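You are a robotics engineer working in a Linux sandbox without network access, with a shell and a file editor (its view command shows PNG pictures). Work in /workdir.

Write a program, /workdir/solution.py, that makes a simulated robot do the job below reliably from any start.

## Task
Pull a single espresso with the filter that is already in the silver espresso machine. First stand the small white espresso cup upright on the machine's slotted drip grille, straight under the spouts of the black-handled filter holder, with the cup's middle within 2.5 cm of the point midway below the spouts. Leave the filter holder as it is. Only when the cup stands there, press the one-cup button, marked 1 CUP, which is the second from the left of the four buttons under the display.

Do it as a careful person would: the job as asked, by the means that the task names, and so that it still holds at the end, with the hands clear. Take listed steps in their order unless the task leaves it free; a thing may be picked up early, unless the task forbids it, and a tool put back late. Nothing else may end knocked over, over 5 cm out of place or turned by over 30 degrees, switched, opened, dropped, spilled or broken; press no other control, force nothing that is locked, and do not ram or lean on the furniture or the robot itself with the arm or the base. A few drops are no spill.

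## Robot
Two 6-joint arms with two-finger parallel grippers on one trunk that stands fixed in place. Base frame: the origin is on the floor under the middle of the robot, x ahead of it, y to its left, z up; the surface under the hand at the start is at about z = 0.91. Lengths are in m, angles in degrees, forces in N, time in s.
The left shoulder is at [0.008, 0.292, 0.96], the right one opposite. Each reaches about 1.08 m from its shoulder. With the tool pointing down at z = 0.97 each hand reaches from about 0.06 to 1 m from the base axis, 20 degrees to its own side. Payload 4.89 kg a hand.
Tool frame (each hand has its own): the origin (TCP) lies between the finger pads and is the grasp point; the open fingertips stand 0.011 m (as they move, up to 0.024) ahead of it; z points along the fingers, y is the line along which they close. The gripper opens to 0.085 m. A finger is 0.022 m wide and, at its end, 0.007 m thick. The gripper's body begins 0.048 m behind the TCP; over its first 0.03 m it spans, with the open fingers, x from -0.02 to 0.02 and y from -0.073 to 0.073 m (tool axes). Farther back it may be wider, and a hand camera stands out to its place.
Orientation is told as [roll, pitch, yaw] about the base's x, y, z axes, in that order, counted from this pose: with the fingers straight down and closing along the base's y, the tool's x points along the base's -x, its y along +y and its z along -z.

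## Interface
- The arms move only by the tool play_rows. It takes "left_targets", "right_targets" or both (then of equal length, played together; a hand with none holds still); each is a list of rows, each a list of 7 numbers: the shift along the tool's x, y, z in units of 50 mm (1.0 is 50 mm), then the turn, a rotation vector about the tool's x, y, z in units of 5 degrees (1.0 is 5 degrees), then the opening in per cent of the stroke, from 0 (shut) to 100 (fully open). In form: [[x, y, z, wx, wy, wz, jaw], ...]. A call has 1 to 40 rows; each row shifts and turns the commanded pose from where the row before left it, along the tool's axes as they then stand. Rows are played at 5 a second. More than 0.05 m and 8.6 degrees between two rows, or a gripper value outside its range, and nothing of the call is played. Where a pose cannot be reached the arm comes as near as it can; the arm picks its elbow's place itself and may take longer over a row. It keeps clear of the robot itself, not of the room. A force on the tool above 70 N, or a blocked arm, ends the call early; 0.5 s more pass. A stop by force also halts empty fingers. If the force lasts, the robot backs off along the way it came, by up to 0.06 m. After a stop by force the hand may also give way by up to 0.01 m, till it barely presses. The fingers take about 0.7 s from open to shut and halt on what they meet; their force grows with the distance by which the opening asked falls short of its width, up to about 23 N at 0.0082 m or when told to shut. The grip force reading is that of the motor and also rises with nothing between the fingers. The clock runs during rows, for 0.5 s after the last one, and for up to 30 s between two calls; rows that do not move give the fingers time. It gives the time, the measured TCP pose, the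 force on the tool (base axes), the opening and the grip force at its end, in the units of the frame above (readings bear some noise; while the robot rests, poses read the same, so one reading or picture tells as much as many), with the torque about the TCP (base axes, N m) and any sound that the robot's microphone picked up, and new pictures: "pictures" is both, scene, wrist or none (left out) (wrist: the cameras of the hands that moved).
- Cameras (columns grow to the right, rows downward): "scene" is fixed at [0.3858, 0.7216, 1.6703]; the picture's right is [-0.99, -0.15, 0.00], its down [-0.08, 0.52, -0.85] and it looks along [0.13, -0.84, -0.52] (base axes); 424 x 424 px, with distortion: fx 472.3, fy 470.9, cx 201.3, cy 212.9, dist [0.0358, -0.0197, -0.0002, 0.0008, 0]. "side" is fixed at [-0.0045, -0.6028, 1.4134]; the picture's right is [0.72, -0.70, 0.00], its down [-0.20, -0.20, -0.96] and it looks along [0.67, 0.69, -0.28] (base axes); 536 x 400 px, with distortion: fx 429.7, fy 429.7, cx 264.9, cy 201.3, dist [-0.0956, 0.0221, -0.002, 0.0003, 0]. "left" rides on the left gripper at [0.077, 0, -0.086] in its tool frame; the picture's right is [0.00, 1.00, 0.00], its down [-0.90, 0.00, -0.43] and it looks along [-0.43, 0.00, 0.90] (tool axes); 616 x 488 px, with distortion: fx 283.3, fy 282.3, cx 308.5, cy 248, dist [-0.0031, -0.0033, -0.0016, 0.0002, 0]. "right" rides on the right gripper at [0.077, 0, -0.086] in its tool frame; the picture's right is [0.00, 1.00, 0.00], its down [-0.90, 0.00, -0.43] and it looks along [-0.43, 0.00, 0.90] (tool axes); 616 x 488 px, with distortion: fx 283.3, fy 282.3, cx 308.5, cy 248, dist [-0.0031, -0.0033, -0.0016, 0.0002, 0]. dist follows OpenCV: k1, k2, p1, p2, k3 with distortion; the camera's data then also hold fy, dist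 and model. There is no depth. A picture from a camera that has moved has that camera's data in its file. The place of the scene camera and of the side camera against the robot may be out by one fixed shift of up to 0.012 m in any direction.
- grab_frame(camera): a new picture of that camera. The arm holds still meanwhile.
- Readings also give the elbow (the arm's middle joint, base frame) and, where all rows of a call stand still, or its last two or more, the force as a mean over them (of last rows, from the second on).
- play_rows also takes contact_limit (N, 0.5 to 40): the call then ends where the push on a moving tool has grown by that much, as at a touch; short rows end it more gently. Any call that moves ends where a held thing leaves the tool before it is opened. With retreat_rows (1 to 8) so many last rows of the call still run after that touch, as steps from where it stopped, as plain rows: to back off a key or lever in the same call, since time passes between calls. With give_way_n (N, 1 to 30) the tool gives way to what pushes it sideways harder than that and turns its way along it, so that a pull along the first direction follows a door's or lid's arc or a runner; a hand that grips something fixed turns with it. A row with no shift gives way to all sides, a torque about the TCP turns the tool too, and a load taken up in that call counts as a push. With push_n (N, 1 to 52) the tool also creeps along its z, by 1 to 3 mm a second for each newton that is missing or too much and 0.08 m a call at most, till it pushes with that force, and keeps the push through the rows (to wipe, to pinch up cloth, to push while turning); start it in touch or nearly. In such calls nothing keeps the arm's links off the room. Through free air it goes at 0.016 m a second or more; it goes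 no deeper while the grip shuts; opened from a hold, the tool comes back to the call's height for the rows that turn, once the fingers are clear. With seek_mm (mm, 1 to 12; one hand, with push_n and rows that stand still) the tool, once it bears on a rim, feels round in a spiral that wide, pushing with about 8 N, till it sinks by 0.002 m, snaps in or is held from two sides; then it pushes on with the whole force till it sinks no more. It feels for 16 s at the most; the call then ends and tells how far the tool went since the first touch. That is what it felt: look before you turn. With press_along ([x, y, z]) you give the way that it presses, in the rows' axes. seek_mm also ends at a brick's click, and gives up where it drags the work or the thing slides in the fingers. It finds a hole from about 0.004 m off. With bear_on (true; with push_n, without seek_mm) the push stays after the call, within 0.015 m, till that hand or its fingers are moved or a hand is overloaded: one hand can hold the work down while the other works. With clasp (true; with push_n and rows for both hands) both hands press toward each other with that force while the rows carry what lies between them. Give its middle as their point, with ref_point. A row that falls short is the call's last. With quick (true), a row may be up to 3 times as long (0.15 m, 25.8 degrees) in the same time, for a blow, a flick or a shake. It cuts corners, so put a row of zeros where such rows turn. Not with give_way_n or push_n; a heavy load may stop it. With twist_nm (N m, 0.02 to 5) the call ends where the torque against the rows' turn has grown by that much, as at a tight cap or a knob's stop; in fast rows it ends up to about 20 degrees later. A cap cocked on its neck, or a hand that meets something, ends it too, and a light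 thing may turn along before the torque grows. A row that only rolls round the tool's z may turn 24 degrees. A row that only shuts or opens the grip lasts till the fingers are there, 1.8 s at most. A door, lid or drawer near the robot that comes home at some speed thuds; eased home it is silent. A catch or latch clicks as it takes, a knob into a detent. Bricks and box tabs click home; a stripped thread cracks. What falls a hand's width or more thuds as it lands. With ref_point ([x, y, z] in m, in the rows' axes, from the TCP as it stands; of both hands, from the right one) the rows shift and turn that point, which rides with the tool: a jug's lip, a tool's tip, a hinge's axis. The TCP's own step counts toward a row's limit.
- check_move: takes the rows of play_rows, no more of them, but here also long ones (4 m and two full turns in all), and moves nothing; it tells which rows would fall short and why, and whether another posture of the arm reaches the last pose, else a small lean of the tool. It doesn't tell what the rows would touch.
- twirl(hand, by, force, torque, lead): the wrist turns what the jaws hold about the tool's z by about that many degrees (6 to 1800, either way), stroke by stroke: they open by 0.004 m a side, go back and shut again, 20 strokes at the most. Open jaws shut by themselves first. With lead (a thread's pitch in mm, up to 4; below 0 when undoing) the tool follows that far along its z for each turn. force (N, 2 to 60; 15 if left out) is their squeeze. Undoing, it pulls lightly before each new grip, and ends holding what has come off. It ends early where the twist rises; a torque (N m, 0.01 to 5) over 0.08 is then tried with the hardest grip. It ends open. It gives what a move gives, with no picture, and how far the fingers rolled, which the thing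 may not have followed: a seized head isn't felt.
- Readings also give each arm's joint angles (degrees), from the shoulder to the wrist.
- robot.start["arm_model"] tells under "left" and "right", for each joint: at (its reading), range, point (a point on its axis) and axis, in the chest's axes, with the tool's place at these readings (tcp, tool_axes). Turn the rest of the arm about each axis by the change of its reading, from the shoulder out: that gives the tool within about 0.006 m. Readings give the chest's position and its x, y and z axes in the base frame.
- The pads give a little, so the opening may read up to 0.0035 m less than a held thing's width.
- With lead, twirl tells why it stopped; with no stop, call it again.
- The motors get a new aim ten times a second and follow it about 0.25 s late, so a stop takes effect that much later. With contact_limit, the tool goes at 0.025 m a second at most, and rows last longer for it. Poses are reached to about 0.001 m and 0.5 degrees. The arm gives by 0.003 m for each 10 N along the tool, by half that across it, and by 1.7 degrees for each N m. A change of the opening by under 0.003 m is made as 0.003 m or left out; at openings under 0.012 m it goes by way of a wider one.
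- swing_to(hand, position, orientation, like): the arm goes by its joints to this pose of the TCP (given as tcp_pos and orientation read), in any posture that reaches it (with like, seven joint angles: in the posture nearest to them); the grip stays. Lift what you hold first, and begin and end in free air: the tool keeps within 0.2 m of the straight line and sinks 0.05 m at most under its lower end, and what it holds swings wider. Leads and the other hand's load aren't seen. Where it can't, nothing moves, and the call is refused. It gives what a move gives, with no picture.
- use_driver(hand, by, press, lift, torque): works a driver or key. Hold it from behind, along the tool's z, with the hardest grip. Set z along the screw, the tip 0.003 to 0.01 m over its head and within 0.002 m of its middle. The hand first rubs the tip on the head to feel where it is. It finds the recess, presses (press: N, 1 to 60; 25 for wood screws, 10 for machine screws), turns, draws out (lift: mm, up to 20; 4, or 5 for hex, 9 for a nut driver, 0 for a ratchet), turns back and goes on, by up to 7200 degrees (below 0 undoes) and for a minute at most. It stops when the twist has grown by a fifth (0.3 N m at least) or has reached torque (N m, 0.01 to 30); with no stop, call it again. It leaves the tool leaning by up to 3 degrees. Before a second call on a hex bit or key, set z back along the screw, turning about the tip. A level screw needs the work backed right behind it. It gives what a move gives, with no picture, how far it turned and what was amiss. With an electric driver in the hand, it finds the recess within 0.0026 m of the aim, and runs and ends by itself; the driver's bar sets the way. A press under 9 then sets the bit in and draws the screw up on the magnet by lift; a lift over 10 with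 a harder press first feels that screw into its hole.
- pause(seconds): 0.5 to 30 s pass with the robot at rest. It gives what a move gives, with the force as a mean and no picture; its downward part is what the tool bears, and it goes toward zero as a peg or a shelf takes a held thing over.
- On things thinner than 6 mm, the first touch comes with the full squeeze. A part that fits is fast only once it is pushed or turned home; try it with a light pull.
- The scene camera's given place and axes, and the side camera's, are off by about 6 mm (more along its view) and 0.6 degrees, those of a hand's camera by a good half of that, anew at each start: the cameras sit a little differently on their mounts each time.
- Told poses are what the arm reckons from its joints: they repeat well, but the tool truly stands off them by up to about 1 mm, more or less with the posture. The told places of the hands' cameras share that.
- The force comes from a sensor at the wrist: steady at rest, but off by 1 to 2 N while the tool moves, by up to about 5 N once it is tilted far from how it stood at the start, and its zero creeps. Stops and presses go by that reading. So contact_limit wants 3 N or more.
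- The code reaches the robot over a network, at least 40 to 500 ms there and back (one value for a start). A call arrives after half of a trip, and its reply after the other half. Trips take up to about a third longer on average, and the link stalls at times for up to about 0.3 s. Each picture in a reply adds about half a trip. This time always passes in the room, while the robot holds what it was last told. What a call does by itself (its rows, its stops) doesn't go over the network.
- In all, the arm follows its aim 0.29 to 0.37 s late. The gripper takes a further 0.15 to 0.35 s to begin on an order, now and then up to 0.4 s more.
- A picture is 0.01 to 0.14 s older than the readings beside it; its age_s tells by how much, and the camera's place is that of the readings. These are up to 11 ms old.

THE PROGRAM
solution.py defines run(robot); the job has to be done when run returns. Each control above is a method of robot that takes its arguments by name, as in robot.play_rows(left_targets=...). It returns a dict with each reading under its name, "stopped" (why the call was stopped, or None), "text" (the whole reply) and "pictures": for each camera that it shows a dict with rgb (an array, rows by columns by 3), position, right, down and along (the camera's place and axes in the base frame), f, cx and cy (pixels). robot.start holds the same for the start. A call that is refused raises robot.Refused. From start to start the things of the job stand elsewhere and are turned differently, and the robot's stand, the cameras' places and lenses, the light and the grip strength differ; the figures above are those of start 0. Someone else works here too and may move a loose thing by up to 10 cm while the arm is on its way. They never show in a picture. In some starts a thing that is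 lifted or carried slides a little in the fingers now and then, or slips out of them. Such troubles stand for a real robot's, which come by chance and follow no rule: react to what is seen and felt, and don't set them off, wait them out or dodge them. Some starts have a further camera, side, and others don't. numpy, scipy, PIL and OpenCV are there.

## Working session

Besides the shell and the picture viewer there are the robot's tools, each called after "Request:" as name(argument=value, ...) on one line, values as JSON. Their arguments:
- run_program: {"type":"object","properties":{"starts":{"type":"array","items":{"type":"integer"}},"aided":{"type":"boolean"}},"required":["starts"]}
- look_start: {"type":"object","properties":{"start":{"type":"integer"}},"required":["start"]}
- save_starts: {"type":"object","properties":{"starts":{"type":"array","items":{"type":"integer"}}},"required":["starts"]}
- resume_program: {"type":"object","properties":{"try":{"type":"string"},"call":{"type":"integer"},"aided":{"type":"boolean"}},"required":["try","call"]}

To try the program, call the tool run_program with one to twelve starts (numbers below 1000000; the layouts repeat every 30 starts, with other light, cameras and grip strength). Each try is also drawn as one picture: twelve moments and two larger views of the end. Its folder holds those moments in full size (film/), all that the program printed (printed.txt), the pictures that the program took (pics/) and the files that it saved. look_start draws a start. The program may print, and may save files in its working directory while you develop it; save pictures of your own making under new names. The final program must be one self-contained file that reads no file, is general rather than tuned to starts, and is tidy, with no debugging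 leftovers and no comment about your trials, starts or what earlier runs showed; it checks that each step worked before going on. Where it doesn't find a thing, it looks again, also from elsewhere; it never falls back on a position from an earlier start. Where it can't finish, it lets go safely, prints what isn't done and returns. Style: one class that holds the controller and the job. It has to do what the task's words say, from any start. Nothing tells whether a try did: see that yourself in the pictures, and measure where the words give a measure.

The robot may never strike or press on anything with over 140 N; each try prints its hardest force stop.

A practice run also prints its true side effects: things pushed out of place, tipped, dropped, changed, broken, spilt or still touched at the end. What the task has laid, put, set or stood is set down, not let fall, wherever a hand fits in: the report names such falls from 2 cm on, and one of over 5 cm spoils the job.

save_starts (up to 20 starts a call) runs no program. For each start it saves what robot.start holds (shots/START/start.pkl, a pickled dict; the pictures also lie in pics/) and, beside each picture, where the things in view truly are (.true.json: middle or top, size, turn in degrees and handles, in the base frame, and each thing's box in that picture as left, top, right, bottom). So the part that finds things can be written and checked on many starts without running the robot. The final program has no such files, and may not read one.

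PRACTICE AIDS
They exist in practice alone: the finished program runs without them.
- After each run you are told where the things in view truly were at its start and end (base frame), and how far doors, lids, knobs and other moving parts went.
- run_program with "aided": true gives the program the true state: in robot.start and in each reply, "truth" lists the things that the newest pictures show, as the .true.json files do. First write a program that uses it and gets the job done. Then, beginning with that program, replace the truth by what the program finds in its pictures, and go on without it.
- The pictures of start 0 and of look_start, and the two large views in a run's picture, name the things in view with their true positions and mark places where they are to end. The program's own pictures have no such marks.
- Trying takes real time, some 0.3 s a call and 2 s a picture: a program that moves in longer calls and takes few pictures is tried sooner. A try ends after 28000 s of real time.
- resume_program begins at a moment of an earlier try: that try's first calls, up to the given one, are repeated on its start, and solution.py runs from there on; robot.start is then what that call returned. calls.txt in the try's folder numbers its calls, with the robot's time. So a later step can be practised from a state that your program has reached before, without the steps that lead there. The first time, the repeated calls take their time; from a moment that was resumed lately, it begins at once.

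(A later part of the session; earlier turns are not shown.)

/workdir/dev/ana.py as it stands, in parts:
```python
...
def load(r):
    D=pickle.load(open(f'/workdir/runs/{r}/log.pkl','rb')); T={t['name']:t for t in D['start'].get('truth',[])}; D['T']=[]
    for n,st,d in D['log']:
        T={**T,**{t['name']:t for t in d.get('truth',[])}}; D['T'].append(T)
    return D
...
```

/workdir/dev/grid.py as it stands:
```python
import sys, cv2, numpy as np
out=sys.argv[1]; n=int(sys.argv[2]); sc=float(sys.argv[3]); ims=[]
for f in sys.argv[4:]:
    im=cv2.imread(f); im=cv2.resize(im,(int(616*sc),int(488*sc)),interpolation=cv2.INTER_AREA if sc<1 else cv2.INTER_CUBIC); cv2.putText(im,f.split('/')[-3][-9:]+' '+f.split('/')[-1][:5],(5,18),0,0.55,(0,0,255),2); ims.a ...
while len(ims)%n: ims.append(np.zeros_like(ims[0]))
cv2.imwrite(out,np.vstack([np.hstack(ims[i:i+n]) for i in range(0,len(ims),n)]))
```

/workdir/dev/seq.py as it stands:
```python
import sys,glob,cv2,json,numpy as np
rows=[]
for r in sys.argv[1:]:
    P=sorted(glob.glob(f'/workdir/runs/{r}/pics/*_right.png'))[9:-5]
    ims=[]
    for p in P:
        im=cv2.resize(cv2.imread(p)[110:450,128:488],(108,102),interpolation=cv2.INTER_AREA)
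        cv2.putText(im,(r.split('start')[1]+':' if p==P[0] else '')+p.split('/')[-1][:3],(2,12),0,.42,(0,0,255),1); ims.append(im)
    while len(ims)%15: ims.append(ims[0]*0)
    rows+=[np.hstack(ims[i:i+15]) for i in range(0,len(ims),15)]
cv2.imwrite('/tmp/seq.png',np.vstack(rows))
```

View /tmp/seq.png

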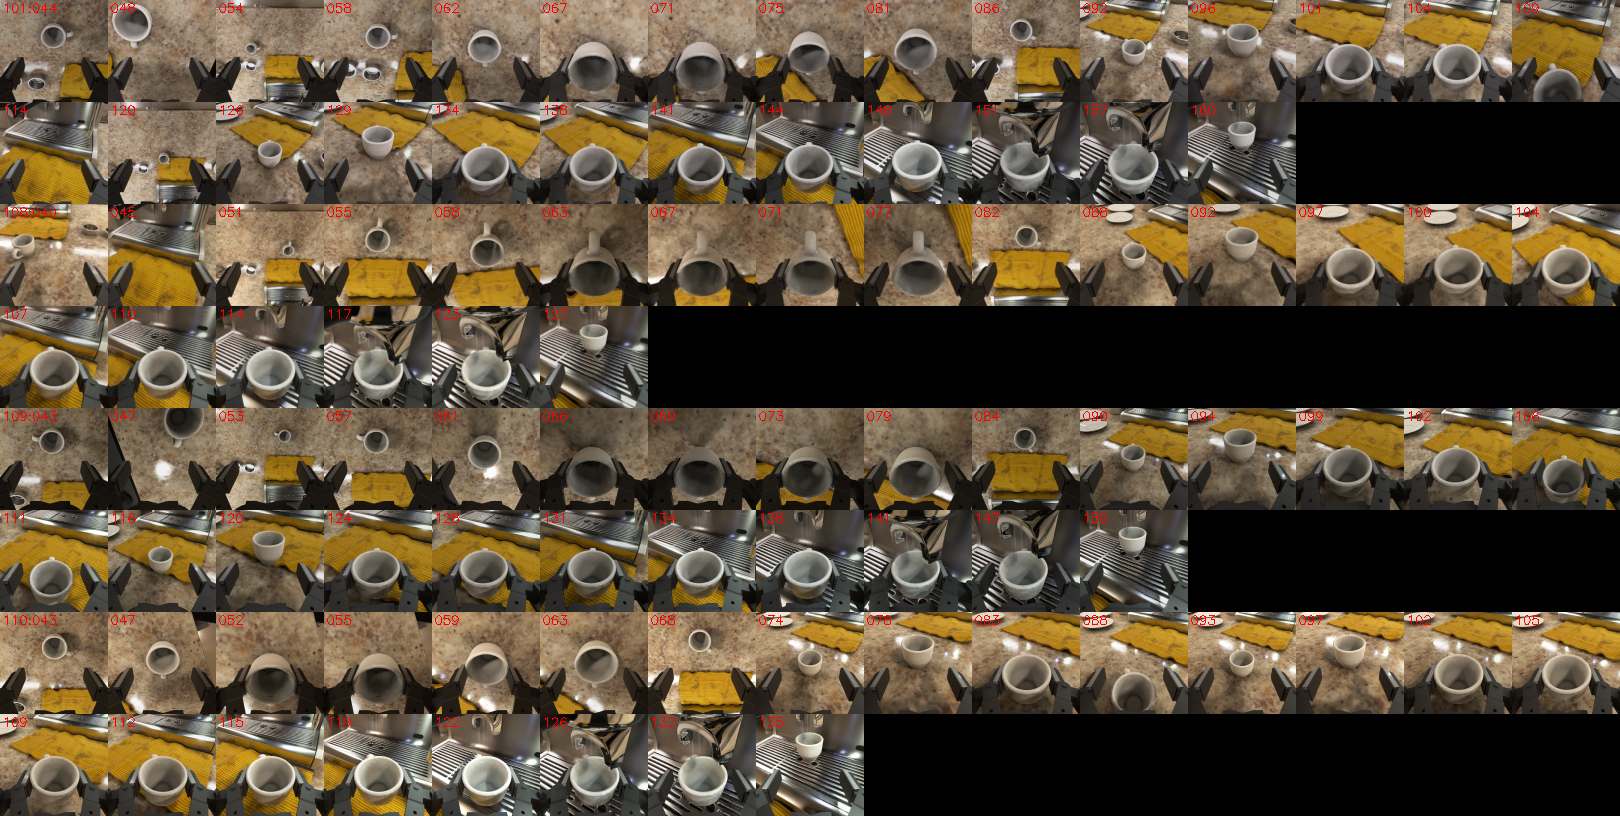

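Request:
run_program(starts=[113,114,115,116,117,118,119,120,121,122,123,124])

```text
start 113: the program ran to its end; ended at 159 s after 116 calls; force stops 0; side effects: none; picture: runs/018_start113/film.png
truly, at the start (base frame, m): espresso cup middle [0.456, 0.036, 0.938], turned 112.0 degrees; brewing spot top [0.837, 0.1, 0.961], turned -90.0 degrees; one-cup button middle [0.757, 0.117, 1.202], slid to -0.0 (shut 0.0, open 0.002); steam knob middle [0.785, -0.038, 1.228], turned to 0.0 degrees (shut 0.0, open 90.0); hot water button middle [0.757, 0.049, 1.202], slid to -0.0 (shut 0.0, open 0.002); power button middle [0.757, 0.151, 1.202], slid to -0.0 (shut 0.0, open 0.002); two-cup button middle [0.757, 0.083, 1.202], slid to -0.0 (shut 0.0, open 0.002)
truly, at the end (base frame, m): espresso cup middle [0.848, 0.105, 0.989], turned 27.0 degrees; brewing spot top [0.837, 0.1, 0.961], turned -90.0 degrees; one-cup button middle [0.757, 0.117, 1.202], slid to -0.0 (shut 0.0, open 0.002); two-cup button middle [0.757, 0.083, 1.202], slid to -0.0 (shut 0.0, open 0.002); power button middle [0.757, 0.151, 1.202], slid to -0.0 (shut 0.0, open 0.002); hot water button middle [0.757, 0.049, 1.202], slid to -0.0 (shut 0.0, open 0.002); pressure needle middle [0.756, 0.06, 1.247], turned to 0.0 degrees (shut 0.0, open 240.0); portafilter middle [0.776, 0.118, 1.088], turned -105.0 degrees; grind size dial middle [0.785, 0.238, 1.238], turned to 60.0 degrees (shut 0.0, open 120.0); grind button middle [0.795, 0.238, 1.185], slid to -0.0 (shut 0.0, open 0.002); steam knob middle [0.785, -0.038, 1.228], turned to 0.0 degrees (shut 0.0, open 90.0); steam wand middle [0.803, -0.049, 1.093], turned to -0.0 degrees (shut 0.0, open 38.0); yellow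 microfibre cloth middle [0.623, 0.075, 0.915], its own corners [[0.532, 0.229, 0.916], [0.523, -0.064, 0.925], [0.717, -0.08, 0.914], [0.724, 0.223, 0.913]], 98% lying open; drip tray middle [0.802, 0.1, 0.939], turned -90.0 degrees; drip grille middle [0.816, 0.1, 0.957], turned -90.0 degrees; hopper lid middle [0.91, 0.205, 1.38], turned -90.0 degrees
truly, parts that move: one-cup button slides from 0 (shut) to 2 (open) mm: -0 at the start, -0 to 1.7 on the way, -0 at the end; steam knob turns from 0 (shut) to 90 (open) degrees: 0 at the start, 0 to 0 on the way, 0 at the end; hot water button slides from 0 (shut) to 2 (open) mm: -0 at the start, -0 to -0 on the way, -0 at the end; power button slides from 0 (shut) to 2 (open) mm: -0 at the start, -0 to -0 on the way, -0 at the end; two-cup button slides from 0 (shut) to 2 (open) mm: -0 at the start, -0 to -0 on the way, -0 at the end; steam wand turns from 0 (shut) to 38 (open) degrees: -0 at the start, -0 to -0 on the way, -0 at the end; grind size dial turns from 0 (shut) to 120 (open) degrees: 60 at the start, 60 to 60 on the way, 60 at the end; grind button slides from 0 (shut) to 2 (open) mm: -0 at the start, -0 to -0 on the way, -0 at the end
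Done: the cup stands under the spouts and one espresso is pulled.

start 114: the program ran to its end; ended at 208 s after 141 calls; force stops 0; side effects: none; picture: runs/018_start114/film.png
truly, at the start (base frame, m): espresso cup middle [0.305, -0.143, 0.938], turned -21.0 degrees; brewing spot top [0.837, 0.0, 0.961], turned -90.0 degrees; one-cup button middle [0.757, 0.017, 1.202], slid to -0.0 (shut 0.0, open 0.002); power button middle [0.757, 0.051, 1.202], slid to -0.0 (shut 0.0, open 0.002); hot water button middle [0.757, -0.051, 1.202], slid to -0.0 (shut 0.0, open 0.002); grind size dial middle [0.785, 0.138, 1.238], turned to 60.0 degrees (shut 0.0, open 120.0); steam knob middle [0.785, -0.138, 1.228], turned to 0.0 degrees (shut 0.0, open 90.0); two-cup button middle [0.757, -0.017, 1.202], slid to -0.0 (shut 0.0, open 0.002)
truly, at the end (base frame, m): espresso cup middle [0.847, 0.005, 0.989], turned 26.0 degrees; brewing spot top [0.837, 0.0, 0.961], turned -90.0 degrees; one-cup button middle [0.757, 0.017, 1.202], slid to -0.0 (shut 0.0, open 0.002); two-cup button middle [0.757, -0.017, 1.202], slid to -0.0 (shut 0.0, open 0.002); power button middle [0.757, 0.051, 1.202], slid to -0.0 (shut 0.0, open 0.002); hot water button middle [0.757, -0.051, 1.202], slid to -0.0 (shut 0.0, open 0.002); pressure needle middle [0.756, -0.04, 1.247], turned to 0.0 degrees (shut 0.0, open 240.0); portafilter middle [0.776, 0.018, 1.088], turned -105.0 degrees; grind size dial middle [0.785, 0.138, 1.238], turned to 60.0 degrees (shut 0.0, open 120.0); grind button middle [0.795, 0.138, 1.185], slid to -0.0 (shut 0.0, open 0.002); steam knob middle [0.785, -0.138, 1.228], turned to 0.0 degrees (shut 0.0, open 90.0); steam wand middle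 [0.803, -0.149, 1.093], turned to -0.0 degrees (shut 0.0, open 38.0); yellow microfibre cloth middle [0.623, -0.025, 0.915], its own corners [[0.532, 0.129, 0.916], [0.523, -0.163, 0.924], [0.717, -0.18, 0.914], [0.724, 0.123, 0.913]], 98% lying open; drip tray middle [0.802, 0.0, 0.939], turned -90.0 degrees; drip grille middle [0.816, 0.0, 0.957], turned -90.0 degrees; hopper lid middle [0.91, 0.105, 1.38], turned -90.0 degrees
truly, parts that move: one-cup button slides from 0 (shut) to 2 (open) mm: -0 at the start, -0 to 1.4 on the way, -0 at the end; power button slides from 0 (shut) to 2 (open) mm: -0 at the start, -0 to -0 on the way, -0 at the end; hot water button slides from 0 (shut) to 2 (open) mm: -0 at the start, -0 to -0 on the way, -0 at the end; grind size dial turns from 0 (shut) to 120 (open) degrees: 60 at the start, 60 to 60 on the way, 60 at the end; steam knob turns from 0 (shut) to 90 (open) degrees: 0 at the start, 0 to 0 on the way, 0 at the end; two-cup button slides from 0 (shut) to 2 (open) mm: -0 at the start, -0 to -0 on the way, -0 at the end; steam wand turns from 0 (shut) to 38 (open) degrees: -0 at the start, -0 to -0 on the way, -0 at the end; grind button slides from 0 (shut) to 2 (open) mm: -0 at the start, -0 to -0 on the way, -0 at the end
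Done: the cup stands under the spouts and one espresso is pulled.

start 115: the program ran to its end; ended at 165 s after 119 calls; force stops 0; side effects: none; picture: runs/018_start115/film.png
truly, at the start (base frame, m): espresso cup middle [0.247, -0.026, 0.938], turned -172.0 degrees; brewing spot top [0.787, 0.05, 0.961], turned -90.0 degrees; one-cup button middle [0.707, 0.067, 1.202], slid to -0.0 (shut 0.0, open 0.002); power button middle [0.707, 0.101, 1.202], slid to -0.0 (shut 0.0, open 0.002); grind size dial middle [0.735, 0.188, 1.238], turned to 60.0 degrees (shut 0.0, open 120.0); two-cup button middle [0.707, 0.033, 1.202], slid to -0.0 (shut 0.0, open 0.002); steam knob middle [0.735, -0.088, 1.228], turned to 0.0 degrees (shut 0.0, open 90.0); hot water button middle [0.707, -0.001, 1.202], slid to -0.0 (shut 0.0, open 0.002); grind button middle [0.745, 0.188, 1.185], slid to -0.0 (shut 0.0, open 0.002); double filter basket middle [0.555, -0.225, 0.923], turned -90.0 degrees
truly, at the end (base frame, m): espresso cup middle [0.798, 0.055, 0.989], turned 32.0 degrees; brewing spot top [0.787, 0.05, 0.961], turned -90.0 degrees; one-cup button middle [0.707, 0.067, 1.202], slid to -0.0 (shut 0.0, open 0.002); power button middle [0.707, 0.101, 1.202], slid to -0.0 (shut 0.0, open 0.002); two-cup button middle [0.707, 0.033, 1.202], slid to -0.0 (shut 0.0, open 0.002); hot water button middle [0.707, -0.001, 1.202], slid to -0.0 (shut 0.0, open 0.002); pressure needle middle [0.706, 0.01, 1.247], turned to 0.0 degrees (shut 0.0, open 240.0); portafilter middle [0.726, 0.068, 1.088], turned -105.0 degrees; grind size dial middle [0.735, 0.188, 1.238], turned to 60.0 degrees (shut 0.0, open 120.0); grind button middle [0.745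, 0.188, 1.185], slid to -0.0 (shut 0.0, open 0.002); steam knob middle [0.735, -0.088, 1.228], turned to 0.0 degrees (shut 0.0, open 90.0); steam wand middle [0.753, -0.099, 1.093], turned to -0.0 degrees (shut 0.0, open 38.0); yellow microfibre cloth middle [0.573, 0.025, 0.915], its own corners [[0.482, 0.179, 0.916], [0.473, -0.114, 0.925], [0.667, -0.13, 0.914], [0.674, 0.173, 0.913]], 98% lying open; drip tray middle [0.752, 0.05, 0.939], turned -90.0 degrees; drip grille middle [0.766, 0.05, 0.957], turned -90.0 degrees; hopper lid middle [0.86, 0.155, 1.38], turned -90.0 degrees
truly, parts that move: one-cup button slides from 0 (shut) to 2 (open) mm: -0 at the start, -0 to 1.4 on the way, -0 at the end; power button slides from 0 (shut) to 2 (open) mm: -0 at the start, -0 to -0 on the way, -0 at the end; grind size dial turns from 0 (shut) to 120 (open) degrees: 60 at the start, 60 to 60 on the way, 60 at the end; two-cup button slides from 0 (shut) to 2 (open) mm: -0 at the start, -0 to -0 on the way, -0 at the end; steam knob turns from 0 (shut) to 90 (open) degrees: 0 at the start, 0 to 0 on the way, 0 at the end; hot water button slides from 0 (shut) to 2 (open) mm: -0 at the start, -0 to -0 on the way, -0 at the end; grind button slides from 0 (shut) to 2 (open) mm: -0 at the start, -0 to -0 on the way, -0 at the end; steam wand turns from 0 (shut) to 38 (open) degrees: -0 at the start, -0 to -0 on the way, -0 at the end
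Done: the cup stands under the spouts and one espresso is pulled.

start 116: the program ran to its end; ended at 171 s after 130 calls; force stops 0; side effects: none; picture: runs/018_start116/film.png
truly, at the start (base frame, m): espresso cup middle [0.415, -0.133, 0.938], turned -82.0 degrees; brewing spot top [0.787, 0.0, 0.961], turned -90.0 degrees; one-cup button middle [0.707, 0.017, 1.202], slid to -0.0 (shut 0.0, open 0.002); power button middle [0.707, 0.051, 1.202], slid to -0.0 (shut 0.0, open 0.002); grind size dial middle [0.735, 0.138, 1.238], turned to 60.0 degrees (shut 0.0, open 120.0); two-cup button middle [0.707, -0.017, 1.202], slid to -0.0 (shut 0.0, open 0.002); hot water button middle [0.707, -0.051, 1.202], slid to -0.0 (shut 0.0, open 0.002); grind button middle [0.745, 0.138, 1.185], slid to -0.0 (shut 0.0, open 0.002); steam knob middle [0.735, -0.138, 1.228], turned to 0.0 degrees (shut 0.0, open 90.0); portafilter middle [0.726, 0.018, 1.088], turned -105.0 degrees
truly, at the end (base frame, m): espresso cup middle [0.796, 0.006, 0.989], turned 29.0 degrees; brewing spot top [0.787, 0.0, 0.961], turned -90.0 degrees; one-cup button middle [0.707, 0.017, 1.202], slid to -0.0 (shut 0.0, open 0.002); two-cup button middle [0.707, -0.017, 1.202], slid to -0.0 (shut 0.0, open 0.002); power button middle [0.707, 0.051, 1.202], slid to -0.0 (shut 0.0, open 0.002); hot water button middle [0.707, -0.051, 1.202], slid to -0.0 (shut 0.0, open 0.002); pressure needle middle [0.706, -0.04, 1.247], turned to 0.0 degrees (shut 0.0, open 240.0); portafilter middle [0.726, 0.018, 1.088], turned -105.0 degrees; grind size dial middle [0.735, 0.138, 1.238], turned to 60.0 degrees (shut 0.0, open 120.0); grind button middle [0.745, 0.138, 1.185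], slid to -0.0 (shut 0.0, open 0.002); steam knob middle [0.735, -0.138, 1.228], turned to 0.0 degrees (shut 0.0, open 90.0); steam wand middle [0.753, -0.149, 1.093], turned to -0.0 degrees (shut 0.0, open 38.0); yellow microfibre cloth middle [0.573, -0.025, 0.915], its own corners [[0.482, 0.129, 0.916], [0.473, -0.164, 0.925], [0.667, -0.18, 0.914], [0.674, 0.123, 0.913]], 98% lying open; drip tray middle [0.752, 0.0, 0.939], turned -90.0 degrees; drip grille middle [0.766, 0.0, 0.957], turned -90.0 degrees; hopper lid middle [0.86, 0.105, 1.38], turned -90.0 degrees
truly, parts that move: one-cup button slides from 0 (shut) to 2 (open) mm: -0 at the start, -0 to 1.8 on the way, -0 at the end; power button slides from 0 (shut) to 2 (open) mm: -0 at the start, -0 to -0 on the way, -0 at the end; grind size dial turns from 0 (shut) to 120 (open) degrees: 60 at the start, 60 to 60 on the way, 60 at the end; two-cup button slides from 0 (shut) to 2 (open) mm: -0 at the start, -0 to -0 on the way, -0 at the end; hot water button slides from 0 (shut) to 2 (open) mm: -0 at the start, -0 to -0 on the way, -0 at the end; grind button slides from 0 (shut) to 2 (open) mm: -0 at the start, -0 to -0 on the way, -0 at the end; steam knob turns from 0 (shut) to 90 (open) degrees: 0 at the start, 0 to 0 on the way, 0 at the end; steam wand turns from 0 (shut) to 38 (open) degrees: -0 at the start, -0 to -0 on the way, -0 at the end
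Done: the cup stands under the spouts and one espresso is pulled.

start 117: the program ran to its end; ended at 242 s after 182 calls; force stops 0; side effects: none; picture: runs/018_start117/film.png
truly, at the start (base frame, m): espresso cup middle [0.273, -0.131, 0.938], turned -173.0 degrees; brewing spot top [0.787, 0.0, 0.961], turned -90.0 degrees; one-cup button middle [0.707, 0.017, 1.202], slid to -0.0 (shut 0.0, open 0.002); power button middle [0.707, 0.051, 1.202], slid to -0.0 (shut 0.0, open 0.002); grind size dial middle [0.735, 0.138, 1.238], turned to 60.0 degrees (shut 0.0, open 120.0); two-cup button middle [0.707, -0.017, 1.202], slid to -0.0 (shut 0.0, open 0.002); grind button middle [0.745, 0.138, 1.185], slid to -0.0 (shut 0.0, open 0.002); hot water button middle [0.707, -0.051, 1.202], slid to -0.0 (shut 0.0, open 0.002); steam knob middle [0.735, -0.138, 1.228], turned to 0.0 degrees (shut 0.0, open 90.0)
truly, at the end (base frame, m): espresso cup middle [0.796, 0.008, 0.989], turned 44.0 degrees; brewing spot top [0.787, 0.0, 0.961], turned -90.0 degrees; one-cup button middle [0.707, 0.017, 1.202], slid to -0.0 (shut 0.0, open 0.002); power button middle [0.707, 0.051, 1.202], slid to -0.0 (shut 0.0, open 0.002); two-cup button middle [0.707, -0.017, 1.202], slid to -0.0 (shut 0.0, open 0.002); hot water button middle [0.707, -0.051, 1.202], slid to -0.0 (shut 0.0, open 0.002); pressure needle middle [0.706, -0.04, 1.247], turned to 0.0 degrees (shut 0.0, open 240.0); portafilter middle [0.726, 0.018, 1.088], turned -105.0 degrees; grind size dial middle [0.735, 0.138, 1.238], turned to 60.0 degrees (shut 0.0, open 120.0); grind button middle [0.745, 0.138, 1.185], slid to -0.0 (shut 0.0, open 0.002); steam knob middle [0.735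, -0.138, 1.228], turned to 0.0 degrees (shut 0.0, open 90.0); steam wand middle [0.753, -0.149, 1.093], turned to -0.0 degrees (shut 0.0, open 38.0); yellow microfibre cloth middle [0.573, -0.025, 0.915], its own corners [[0.482, 0.129, 0.916], [0.475, -0.161, 0.924], [0.667, -0.18, 0.914], [0.674, 0.123, 0.913]], 98% lying open; drip tray middle [0.752, 0.0, 0.939], turned -90.0 degrees; drip grille middle [0.766, 0.0, 0.957], turned -90.0 degrees; hopper lid middle [0.86, 0.105, 1.38], turned -90.0 degrees
truly, parts that move: one-cup button slides from 0 (shut) to 2 (open) mm: -0 at the start, -0 to 1.7 on the way, -0 at the end; power button slides from 0 (shut) to 2 (open) mm: -0 at the start, -0 to -0 on the way, -0 at the end; grind size dial turns from 0 (shut) to 120 (open) degrees: 60 at the start, 60 to 60 on the way, 60 at the end; two-cup button slides from 0 (shut) to 2 (open) mm: -0 at the start, -0 to -0 on the way, -0 at the end; grind button slides from 0 (shut) to 2 (open) mm: -0 at the start, -0 to -0 on the way, -0 at the end; hot water button slides from 0 (shut) to 2 (open) mm: -0 at the start, -0 to -0 on the way, -0 at the end; steam knob turns from 0 (shut) to 90 (open) degrees: 0 at the start, 0 to 0 on the way, 0 at the end; steam wand turns from 0 (shut) to 38 (open) degrees: -0 at the start, -0 to -0 on the way, -0 at the end
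Done: the cup stands under the spouts and one espresso is pulled.

start 118: the program ran to its end; ended at 199 s after 119 calls; force stops 0; side effects: none; picture: runs/018_start118/film.png
truly, at the start (base frame, m): espresso cup middle [0.333, -0.005, 0.938], turned 119.0 degrees; brewing spot top [0.887, 0.1, 0.961], turned -90.0 degrees; one-cup button middle [0.807, 0.117, 1.202], slid to -0.0 (shut 0.0, open 0.002)
truly, at the end (base frame, m): espresso cup middle [0.897, 0.105, 0.989], turned 29.0 degrees; brewing spot top [0.887, 0.1, 0.961], turned -90.0 degrees; one-cup button middle [0.807, 0.117, 1.202], slid to -0.0 (shut 0.0, open 0.002); two-cup button middle [0.807, 0.083, 1.202], slid to -0.0 (shut 0.0, open 0.002); power button middle [0.807, 0.151, 1.202], slid to -0.0 (shut 0.0, open 0.002); hot water button middle [0.807, 0.049, 1.202], slid to -0.0 (shut 0.0, open 0.002); pressure needle middle [0.806, 0.06, 1.247], turned to 0.0 degrees (shut 0.0, open 240.0); portafilter middle [0.826, 0.118, 1.088], turned -105.0 degrees; grind size dial middle [0.835, 0.238, 1.238], turned to 60.0 degrees (shut 0.0, open 120.0); grind button middle [0.845, 0.238, 1.185], slid to -0.0 (shut 0.0, open 0.002); steam knob middle [0.835, -0.038, 1.228], turned to 0.0 degrees (shut 0.0, open 90.0); steam wand middle [0.853, -0.049, 1.093], turned to -0.0 degrees (shut 0.0, open 38.0); yellow microfibre cloth middle [0.673, 0.075, 0.915], its own corners [[0.582, 0.229, 0.916], [0.573, -0.064, 0.925], [0.767, -0.08, 0.914], [0.774, 0.223, 0.913]], 98% lying open; drip tray middle [0.852, 0.1, 0.939], turned -90.0 degrees; drip grille middle [0.866, 0.1, 0.957], turned -90.0 degrees; hopper lid middle [0.96, 0.205, 1.38], turned -90.0 degrees
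truly, parts that move: one-cup button slides from 0 (shut) to 2 (open) mm: -0 at the start, -0 to 1.5 on the way, -0 at the end; hot water button slides from 0 (shut) to 2 (open) mm: -0 at the start, -0 to -0 on the way, -0 at the end; steam knob turns from 0 (shut) to 90 (open) degrees: 0 at the start, 0 to 0 on the way, 0 at the end; two-cup button slides from 0 (shut) to 2 (open) mm: -0 at the start, -0 to -0 on the way, -0 at the end; steam wand turns from 0 (shut) to 38 (open) degrees: -0 at the start, -0 to -0 on the way, -0 at the end; power button slides from 0 (shut) to 2 (open) mm: -0 at the start, -0 to -0 on the way, -0 at the end; grind size dial turns from 0 (shut) to 120 (open) degrees: 60 at the start, 60 to 60 on the way, 60 at the end; grind button slides from 0 (shut) to 2 (open) mm: -0 at the start, -0 to -0 on the way, -0 at the end
Done: the cup stands under the spouts and one espresso is pulled.

start 119: the program ran to its end; ended at 255 s after 170 calls; force stops 0; side effects: none; picture: runs/018_start119/film.png
truly, at the start (base frame, m): espresso cup middle [0.405, -0.125, 0.938], turned 57.0 degrees; brewing spot top [0.887, 0.05, 0.961], turned -90.0 degrees; one-cup button middle [0.807, 0.067, 1.202], slid to -0.0 (shut 0.0, open 0.002)
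truly, at the end (base frame, m): espresso cup middle [0.897, 0.056, 0.989], turned 28.0 degrees; brewing spot top [0.887, 0.05, 0.961], turned -90.0 degrees; one-cup button middle [0.807, 0.067, 1.202], slid to -0.0 (shut 0.0, open 0.002); power button middle [0.807, 0.101, 1.202], slid to -0.0 (shut 0.0, open 0.002); two-cup button middle [0.807, 0.033, 1.202], slid to -0.0 (shut 0.0, open 0.002); hot water button middle [0.807, -0.001, 1.202], slid to -0.0 (shut 0.0, open 0.002); pressure needle middle [0.806, 0.01, 1.247], turned to 0.0 degrees (shut 0.0, open 240.0); portafilter middle [0.826, 0.068, 1.088], turned -105.0 degrees; grind size dial middle [0.835, 0.188, 1.238], turned to 60.0 degrees (shut 0.0, open 120.0); grind button middle [0.845, 0.188, 1.185], slid to -0.0 (shut 0.0, open 0.002); steam knob middle [0.835, -0.088, 1.228], turned to 0.0 degrees (shut 0.0, open 90.0); steam wand middle [0.853, -0.099, 1.093], turned to -0.0 degrees (shut 0.0, open 38.0); yellow microfibre cloth middle [0.673, 0.025, 0.915], its own corners [[0.582, 0.179, 0.916], [0.573, -0.114, 0.925], [0.767, -0.13, 0.914], [0.774, 0.173, 0.913]], 98% lying open; drip tray middle [0.852, 0.05, 0.939], turned -90.0 degrees; drip grille middle [0.866, 0.05, 0.957], turned -90.0 degrees; hopper lid middle [0.96, 0.155, 1.38], turned -90.0 degrees
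truly, parts that move: one-cup button slides from 0 (shut) to 2 (open) mm: -0 at the start, -0 to 1.8 on the way, -0 at the end; hot water button slides from 0 (shut) to 2 (open) mm: -0 at the start, -0 to -0 on the way, -0 at the end; two-cup button slides from 0 (shut) to 2 (open) mm: -0 at the start, -0 to -0 on the way, -0 at the end; steam knob turns from 0 (shut) to 90 (open) degrees: 0 at the start, 0 to 0 on the way, 0 at the end; power button slides from 0 (shut) to 2 (open) mm: -0 at the start, -0 to -0 on the way, -0 at the end; steam wand turns from 0 (shut) to 38 (open) degrees: -0 at the start, -0 to -0 on the way, -0 at the end; grind size dial turns from 0 (shut) to 120 (open) degrees: 60 at the start, 60 to 60 on the way, 60 at the end; grind button slides from 0 (shut) to 2 (open) mm: -0 at the start, -0 to -0 on the way, -0 at the end
Done: the cup stands under the spouts and one espresso is pulled.

start 120: the program ran to its end; ended at 235 s after 175 calls; force stops 0; side effects: espresso cup tipped; picture: runs/018_start120/film.png
truly, at the start (base frame, m): espresso cup middle [0.434, -0.04, 0.938], turned -24.0 degrees; brewing spot top [0.837, 0.05, 0.961], turned -90.0 degrees; one-cup button middle [0.757, 0.067, 1.202], slid to -0.0 (shut 0.0, open 0.002); hot water button middle [0.757, -0.001, 1.202], slid to -0.0 (shut 0.0, open 0.002); steam knob middle [0.785, -0.088, 1.228], turned to 0.0 degrees (shut 0.0, open 90.0); two-cup button middle [0.757, 0.033, 1.202], slid to -0.0 (shut 0.0, open 0.002); power button middle [0.757, 0.101, 1.202], slid to -0.0 (shut 0.0, open 0.002)
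truly, at the end (base frame, m): espresso cup middle [0.616, 0.035, 0.936], turned 114.0 degrees; brewing spot top [0.837, 0.05, 0.961], turned -90.0 degrees; one-cup button middle [0.757, 0.067, 1.202], slid to -0.0 (shut 0.0, open 0.002); double filter basket middle [0.605, -0.225, 0.923], turned -90.0 degrees
truly, parts that move: one-cup button slides from 0 (shut) to 2 (open) mm: -0 at the start, -0 to -0 on the way, -0 at the end; hot water button slides from 0 (shut) to 2 (open) mm: -0 at the start, -0 to -0 on the way, -0 at the end; steam knob turns from 0 (shut) to 90 (open) degrees: 0 at the start, 0 to 0 on the way, 0 at the end; two-cup button slides from 0 (shut) to 2 (open) mm: -0 at the start, -0 to -0 on the way, -0 at the end; power button slides from 0 (shut) to 2 (open) mm: -0 at the start, -0 to -0 on the way, -0 at the end; steam wand turns from 0 (shut) to 38 (open) degrees: -0 at the start, -0 to -0 on the way, -0 at the end; grind size dial turns from 0 (shut) to 120 (open) degrees: 60 at the start, 60 to 60 on the way, 60 at the end; grind button slides from 0 (shut) to 2 (open) mm: -0 at the start, -0 to -0 on the way, -0 at the end
Not done: standing the cup under the spouts, pulling the espresso with the 1 CUP button (no upright cup is to be seen on the counter).

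start 121: the program ran to its end; ended at 176 s after 119 calls; force stops 0; side effects: none; picture: runs/018_start121/film.png
truly, at the start (base frame, m): espresso cup middle [0.293, -0.106, 0.938], turned -127.0 degrees; brewing spot top [0.837, 0.1, 0.961], turned -90.0 degrees; one-cup button middle [0.757, 0.117, 1.202], slid to -0.0 (shut 0.0, open 0.002); power button middle [0.757, 0.151, 1.202], slid to -0.0 (shut 0.0, open 0.002); two-cup button middle [0.757, 0.083, 1.202], slid to -0.0 (shut 0.0, open 0.002); steam knob middle [0.785, -0.038, 1.228], turned to 0.0 degrees (shut 0.0, open 90.0); hot water button middle [0.757, 0.049, 1.202], slid to -0.0 (shut 0.0, open 0.002); grind size dial middle [0.785, 0.238, 1.238], turned to 60.0 degrees (shut 0.0, open 120.0)
truly, at the end (base frame, m): espresso cup middle [0.846, 0.105, 0.989], turned 28.0 degrees; brewing spot top [0.837, 0.1, 0.961], turned -90.0 degrees; one-cup button middle [0.757, 0.117, 1.202], slid to -0.0 (shut 0.0, open 0.002); power button middle [0.757, 0.151, 1.202], slid to -0.0 (shut 0.0, open 0.002); two-cup button middle [0.757, 0.083, 1.202], slid to -0.0 (shut 0.0, open 0.002); hot water button middle [0.757, 0.049, 1.202], slid to -0.0 (shut 0.0, open 0.002); pressure needle middle [0.756, 0.06, 1.247], turned to 0.0 degrees (shut 0.0, open 240.0); portafilter middle [0.776, 0.118, 1.088], turned -105.0 degrees; grind size dial middle [0.785, 0.238, 1.238], turned to 60.0 degrees (shut 0.0, open 120.0); grind button middle [0.795, 0.238, 1.185], slid to -0.0 (shut 0.0, open 0.002); steam knob middle [0.785, -0.038, 1.228], turned to 0.0 degrees (shut 0.0, open 90.0); steam wand middle [0.803, -0.049, 1.093], turned to -0.0 degrees (shut 0.0, open 38.0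); yellow microfibre cloth middle [0.623, 0.075, 0.915], its own corners [[0.532, 0.229, 0.916], [0.523, -0.063, 0.925], [0.717, -0.08, 0.914], [0.724, 0.223, 0.913]], 98% lying open; drip tray middle [0.802, 0.1, 0.939], turned -90.0 degrees; drip grille middle [0.816, 0.1, 0.957], turned -90.0 degrees; hopper lid middle [0.91, 0.205, 1.38], turned -90.0 degrees
truly, parts that move: one-cup button slides from 0 (shut) to 2 (open) mm: -0 at the start, -0 to 1.6 on the way, -0 at the end; power button slides from 0 (shut) to 2 (open) mm: -0 at the start, -0 to -0 on the way, -0 at the end; two-cup button slides from 0 (shut) to 2 (open) mm: -0 at the start, -0 to -0 on the way, -0 at the end; steam knob turns from 0 (shut) to 90 (open) degrees: 0 at the start, 0 to 0 on the way, 0 at the end; hot water button slides from 0 (shut) to 2 (open) mm: -0 at the start, -0 to -0 on the way, -0 at the end; grind size dial turns from 0 (shut) to 120 (open) degrees: 60 at the start, 60 to 60 on the way, 60 at the end; steam wand turns from 0 (shut) to 38 (open) degrees: -0 at the start, -0 to -0 on the way, -0 at the end; grind button slides from 0 (shut) to 2 (open) mm: -0 at the start, -0 to -0 on the way, -0 at the end
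Done: the cup stands under the spouts and one espresso is pulled.

start 122: the program ran to its end; ended at 210 s after 148 calls; force stops 0; side effects: none; picture: runs/018_start122/film.png
truly, at the start (base frame, m): espresso cup middle [0.327, -0.206, 0.938], turned -112.0 degrees; brewing spot top [0.837, 0.0, 0.961], turned -90.0 degrees; one-cup button middle [0.757, 0.017, 1.202], slid to -0.0 (shut 0.0, open 0.002); power button middle [0.757, 0.051, 1.202], slid to -0.0 (shut 0.0, open 0.002); grind size dial middle [0.785, 0.138, 1.238], turned to 60.0 degrees (shut 0.0, open 120.0); two-cup button middle [0.757, -0.017, 1.202], slid to -0.0 (shut 0.0, open 0.002); hot water button middle [0.757, -0.051, 1.202], slid to -0.0 (shut 0.0, open 0.002); grind button middle [0.795, 0.138, 1.185], slid to -0.0 (shut 0.0, open 0.002)
truly, at the end (base frame, m): espresso cup middle [0.846, 0.005, 0.989], turned 29.0 degrees; brewing spot top [0.837, 0.0, 0.961], turned -90.0 degrees; one-cup button middle [0.757, 0.017, 1.202], slid to -0.0 (shut 0.0, open 0.002); two-cup button middle [0.757, -0.017, 1.202], slid to -0.0 (shut 0.0, open 0.002); power button middle [0.757, 0.051, 1.202], slid to -0.0 (shut 0.0, open 0.002); hot water button middle [0.757, -0.051, 1.202], slid to -0.0 (shut 0.0, open 0.002); pressure needle middle [0.756, -0.04, 1.247], turned to 0.0 degrees (shut 0.0, open 240.0); portafilter middle [0.776, 0.018, 1.088], turned -105.0 degrees; grind size dial middle [0.785, 0.138, 1.238], turned to 60.0 degrees (shut 0.0, open 120.0); grind button middle [0.795, 0.138, 1.185], slid to -0.0 (shut 0.0, open 0.002); steam knob middle [0.785, -0.138, 1.228], turned to 0.0 degrees (shut 0.0, open 90.0); steam wand middle [0.803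, -0.149, 1.093], turned to -0.0 degrees (shut 0.0, open 38.0); yellow microfibre cloth middle [0.623, -0.025, 0.915], its own corners [[0.532, 0.129, 0.916], [0.523, -0.164, 0.925], [0.717, -0.18, 0.914], [0.724, 0.123, 0.913]], 98% lying open; drip tray middle [0.802, 0.0, 0.939], turned -90.0 degrees; drip grille middle [0.816, 0.0, 0.957], turned -90.0 degrees; hopper lid middle [0.91, 0.105, 1.38], turned -90.0 degrees
truly, parts that move: one-cup button slides from 0 (shut) to 2 (open) mm: -0 at the start, -0 to 1.7 on the way, -0 at the end; power button slides from 0 (shut) to 2 (open) mm: -0 at the start, -0 to -0 on the way, -0 at the end; grind size dial turns from 0 (shut) to 120 (open) degrees: 60 at the start, 60 to 60 on the way, 60 at the end; two-cup button slides from 0 (shut) to 2 (open) mm: -0 at the start, -0 to -0 on the way, -0 at the end; hot water button slides from 0 (shut) to 2 (open) mm: -0 at the start, -0 to -0 on the way, -0 at the end; grind button slides from 0 (shut) to 2 (open) mm: -0 at the start, -0 to -0 on the way, -0 at the end; steam knob turns from 0 (shut) to 90 (open) degrees: 0 at the start, 0 to 0 on the way, 0 at the end; steam wand turns from 0 (shut) to 38 (open) degrees: -0 at the start, -0 to -0 on the way, -0 at the end
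Done: the cup stands under the spouts and one espresso is pulled.

start 123: the program ran to its end; ended at 208 s after 127 calls; force stops 0; side effects: none; picture: runs/018_start123/film.png
truly, at the start (base frame, m): espresso cup middle [0.392, -0.09, 0.938], turned 172.0 degrees; brewing spot top [0.837, 0.0, 0.961], turned -90.0 degrees; one-cup button middle [0.757, 0.017, 1.202], slid to -0.0 (shut 0.0, open 0.002); hot water button middle [0.757, -0.051, 1.202], slid to -0.0 (shut 0.0, open 0.002); power button middle [0.757, 0.051, 1.202], slid to -0.0 (shut 0.0, open 0.002); two-cup button middle [0.757, -0.017, 1.202], slid to -0.0 (shut 0.0, open 0.002); steam knob middle [0.785, -0.138, 1.228], turned to 0.0 degrees (shut 0.0, open 90.0); grind size dial middle [0.785, 0.138, 1.238], turned to 60.0 degrees (shut 0.0, open 120.0)
truly, at the end (base frame, m): espresso cup middle [0.847, 0.007, 0.989], turned 39.0 degrees; brewing spot top [0.837, 0.0, 0.961], turned -90.0 degrees; one-cup button middle [0.757, 0.017, 1.202], slid to -0.0 (shut 0.0, open 0.002); power button middle [0.757, 0.051, 1.202], slid to -0.0 (shut 0.0, open 0.002); two-cup button middle [0.757, -0.017, 1.202], slid to -0.0 (shut 0.0, open 0.002); hot water button middle [0.757, -0.051, 1.202], slid to -0.0 (shut 0.0, open 0.002); pressure needle middle [0.756, -0.04, 1.247], turned to 0.0 degrees (shut 0.0, open 240.0); portafilter middle [0.776, 0.018, 1.088], turned -105.0 degrees; grind size dial middle [0.785, 0.138, 1.238], turned to 60.0 degrees (shut 0.0, open 120.0); grind button middle [0.795, 0.138, 1.185], slid to -0.0 (shut 0.0, open 0.002); steam knob middle [0.785, -0.138, 1.228], turned to 0.0 degrees (shut 0.0, open 90.0); steam wand middle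 [0.803, -0.149, 1.093], turned to -0.0 degrees (shut 0.0, open 38.0); yellow microfibre cloth middle [0.623, -0.025, 0.915], its own corners [[0.532, 0.129, 0.916], [0.523, -0.164, 0.925], [0.717, -0.18, 0.914], [0.724, 0.123, 0.913]], 98% lying open; drip tray middle [0.802, 0.0, 0.939], turned -90.0 degrees; drip grille middle [0.816, 0.0, 0.957], turned -90.0 degrees; hopper lid middle [0.91, 0.105, 1.38], turned -90.0 degrees
truly, parts that move: one-cup button slides from 0 (shut) to 2 (open) mm: -0 at the start, -0 to 1.7 on the way, -0 at the end; hot water button slides from 0 (shut) to 2 (open) mm: -0 at the start, -0 to -0 on the way, -0 at the end; power button slides from 0 (shut) to 2 (open) mm: -0 at the start, -0 to -0 on the way, -0 at the end; two-cup button slides from 0 (shut) to 2 (open) mm: -0 at the start, -0 to -0 on the way, -0 at the end; steam knob turns from 0 (shut) to 90 (open) degrees: 0 at the start, 0 to 0 on the way, 0 at the end; grind size dial turns from 0 (shut) to 120 (open) degrees: 60 at the start, 60 to 60 on the way, 60 at the end; steam wand turns from 0 (shut) to 38 (open) degrees: -0 at the start, -0 to -0 on the way, -0 at the end; grind button slides from 0 (shut) to 2 (open) mm: -0 at the start, -0 to -0 on the way, -0 at the end
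Done: the cup stands under the spouts and one espresso is pulled.

start 124: the program ran to its end; ended at 232 s after 131 calls; force stops 0; side effects: none; picture: runs/018_start124/film.png
truly, at the start (base frame, m): espresso cup middle [0.5, -0.062, 0.938], turned 70.0 degrees; brewing spot top [0.887, 0.1, 0.961], turned -90.0 degrees; one-cup button middle [0.807, 0.117, 1.202], slid to -0.0 (shut 0.0, open 0.002)
truly, at the end (base frame, m): espresso cup middle [0.895, 0.106, 0.989], turned 35.0 degrees; brewing spot top [0.887, 0.1, 0.961], turned -90.0 degrees; one-cup button middle [0.807, 0.117, 1.202], slid to -0.0 (shut 0.0, open 0.002); power button middle [0.807, 0.151, 1.202], slid to -0.0 (shut 0.0, open 0.002); two-cup button middle [0.807, 0.083, 1.202], slid to -0.0 (shut 0.0, open 0.002); hot water button middle [0.807, 0.049, 1.202], slid to -0.0 (shut 0.0, open 0.002); pressure needle middle [0.806, 0.06, 1.247], turned to 0.0 degrees (shut 0.0, open 240.0); portafilter middle [0.826, 0.118, 1.088], turned -105.0 degrees; grind size dial middle [0.835, 0.238, 1.238], turned to 60.0 degrees (shut 0.0, open 120.0); grind button middle [0.845, 0.238, 1.185], slid to -0.0 (shut 0.0, open 0.002); steam knob middle [0.835, -0.038, 1.228], turned to 0.0 degrees (shut 0.0, open 90.0); steam wand middle [0.853, -0.049, 1.093], turned to -0.0 degrees (shut 0.0, open 38.0); yellow microfibre cloth middle [0.673, 0.075, 0.915], its own corners [[0.582, 0.229, 0.916], [0.574, -0.063, 0.924], [0.767, -0.08, 0.914], [0.774, 0.223, 0.913]], 98% lying open; drip tray middle [0.852, 0.1, 0.939], turned -90.0 degrees; drip grille middle [0.866, 0.1, 0.957], turned -90.0 degrees; hopper lid middle [0.96, 0.205, 1.38], turned -90.0 degrees
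truly, parts that move: one-cup button slides from 0 (shut) to 2 (open) mm: -0 at the start, -0 to 1.8 on the way, -0 at the end; hot water button slides from 0 (shut) to 2 (open) mm: -0 at the start, -0 to -0 on the way, -0 at the end; steam knob turns from 0 (shut) to 90 (open) degrees: 0 at the start, 0 to 0 on the way, 0 at the end; two-cup button slides from 0 (shut) to 2 (open) mm: -0 at the start, -0 to -0 on the way, -0 at the end; steam wand turns from 0 (shut) to 38 (open) degrees: -0 at the start, -0 to -0 on the way, -0 at the end; power button slides from 0 (shut) to 2 (open) mm: -0 at the start, -0 to -0 on the way, -0 at the end; grind size dial turns from 0 (shut) to 120 (open) degrees: 60 at the start, 60 to 60 on the way, 60 at the end; grind button slides from 0 (shut) to 2 (open) mm: -0 at the start, -0 to -0 on the way, -0 at the end
Done: the cup stands under the spouts and one espresso is pulled.
```

```bash
cd /workdir; sed -i 's/\[9:-5\]/[9:]/' dev/seq.py; python dev/seq.py 018_start120; python - <<'E'
import glob,json,numpy as np
for p in sorted(glob.glob('/workdir/runs/018_start120/pics/*_right.json'))[9:]:
    d=json.load(open(p)); pos=np.array(d['position']); R=np.array([d['right'],d['down'],d['along']])
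    z=-0.43*R[1]+0.9*R[2]; x=-0.9*R[1]-0.43*R[2]
    print(p.split('/')[-1][:3],np.round((pos-0.077*x+0.086*z)*1000).astype(int),end='; ')
E
```

```text
040 [ 339  -56 1010]; 044 [358 -49 952]; 049 [ 588  -47 1051]; 055 [ 341 -100 1279]; 061 [ 341   -5 1011]; 065 [360   2 953]; 070 [424  21 953]; 073 [424  21 979]; 077 [520 -22 978]; 080 [615 -67 979]; 085 [615 -66 978]; 090 [ 518  -67 1015]; 094 [539 -66 957]; 099 [606 -67 957]; 102 [606 -67 983]; 106 [615 -66 980]; 110 [ 677  -34 1014]; 116 [ 588  -47 1051]; 122 [ 340  -99 1280]; 128 [ 558 -111 1014]; 132 [ 573 -101  957]; 136 [630 -68 958]; 140 [630 -68 983]; 145 [631 -68 980]; 151 [ 556 -108 1015]; 154 [573 -98 958]; 159 [630 -66 957]; 162 [630 -65 983]; 165 [615 -66 979]; 169 [ 676  -33 1015]; 172 [ 765   13 1017]; 175 [ 765   14 1017]; 181 [ 574  -85 1020]; 185 [ 588  -47 1051]; 191 [ 340  -99 1280]; 194 [ 501  -99 1279]; 197 [ 419 -279 1251]; 201 [ 420   61 1248]; 204 [ 281 -120 1200]; 
```

View /tmp/seq.png

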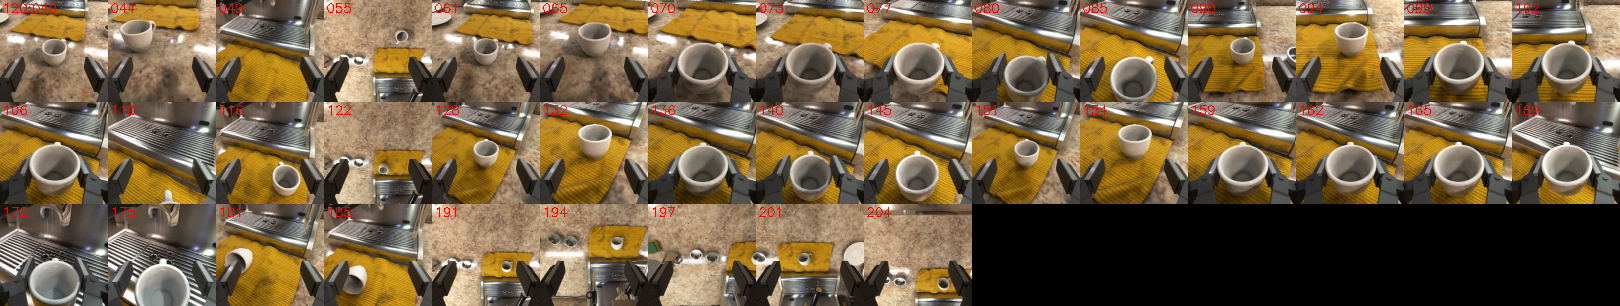

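```bash
cd /workdir; R=runs/018_start120; python dev/grid.py /tmp/g.png 2 1 $R/pics/169_right.png $R/pics/172_right.png $R/pics/175_right.png $R/pics/181_right.png; sed -n '136,156p' $R/calls.txt | tr '\n' ';'; ls $R/film
```

```text
136 188.1 s grab_frame;137 189.1 s play_rows;138 190.2 s pause;139 190.4 s grab_frame;140 192.0 s play_rows;141 193.1 s pause;142 193.2 s grab_frame;143 195.1 s play_rows;144 196.2 s pause;145 196.3 s grab_frame;146 199.4 s play_rows;147 200.5 s pause;148 200.6 s grab_frame;149 202.7 s play_rows;150 203.8 s play_rows;151 205.2 s play_rows;152 206.3 s pause;153 206.4 s grab_frame;154 207.7 s play_rows;155 208.9 s play_rows;156 210.0 s pause;00_0s.png
01_19s.png
02_36s.png
03_48s.png
04_69s.png
05_89s.png
06_107s.png
07_127s.png
08_154s.png
09_171s.png
10_203s.png
11_235s.png
```

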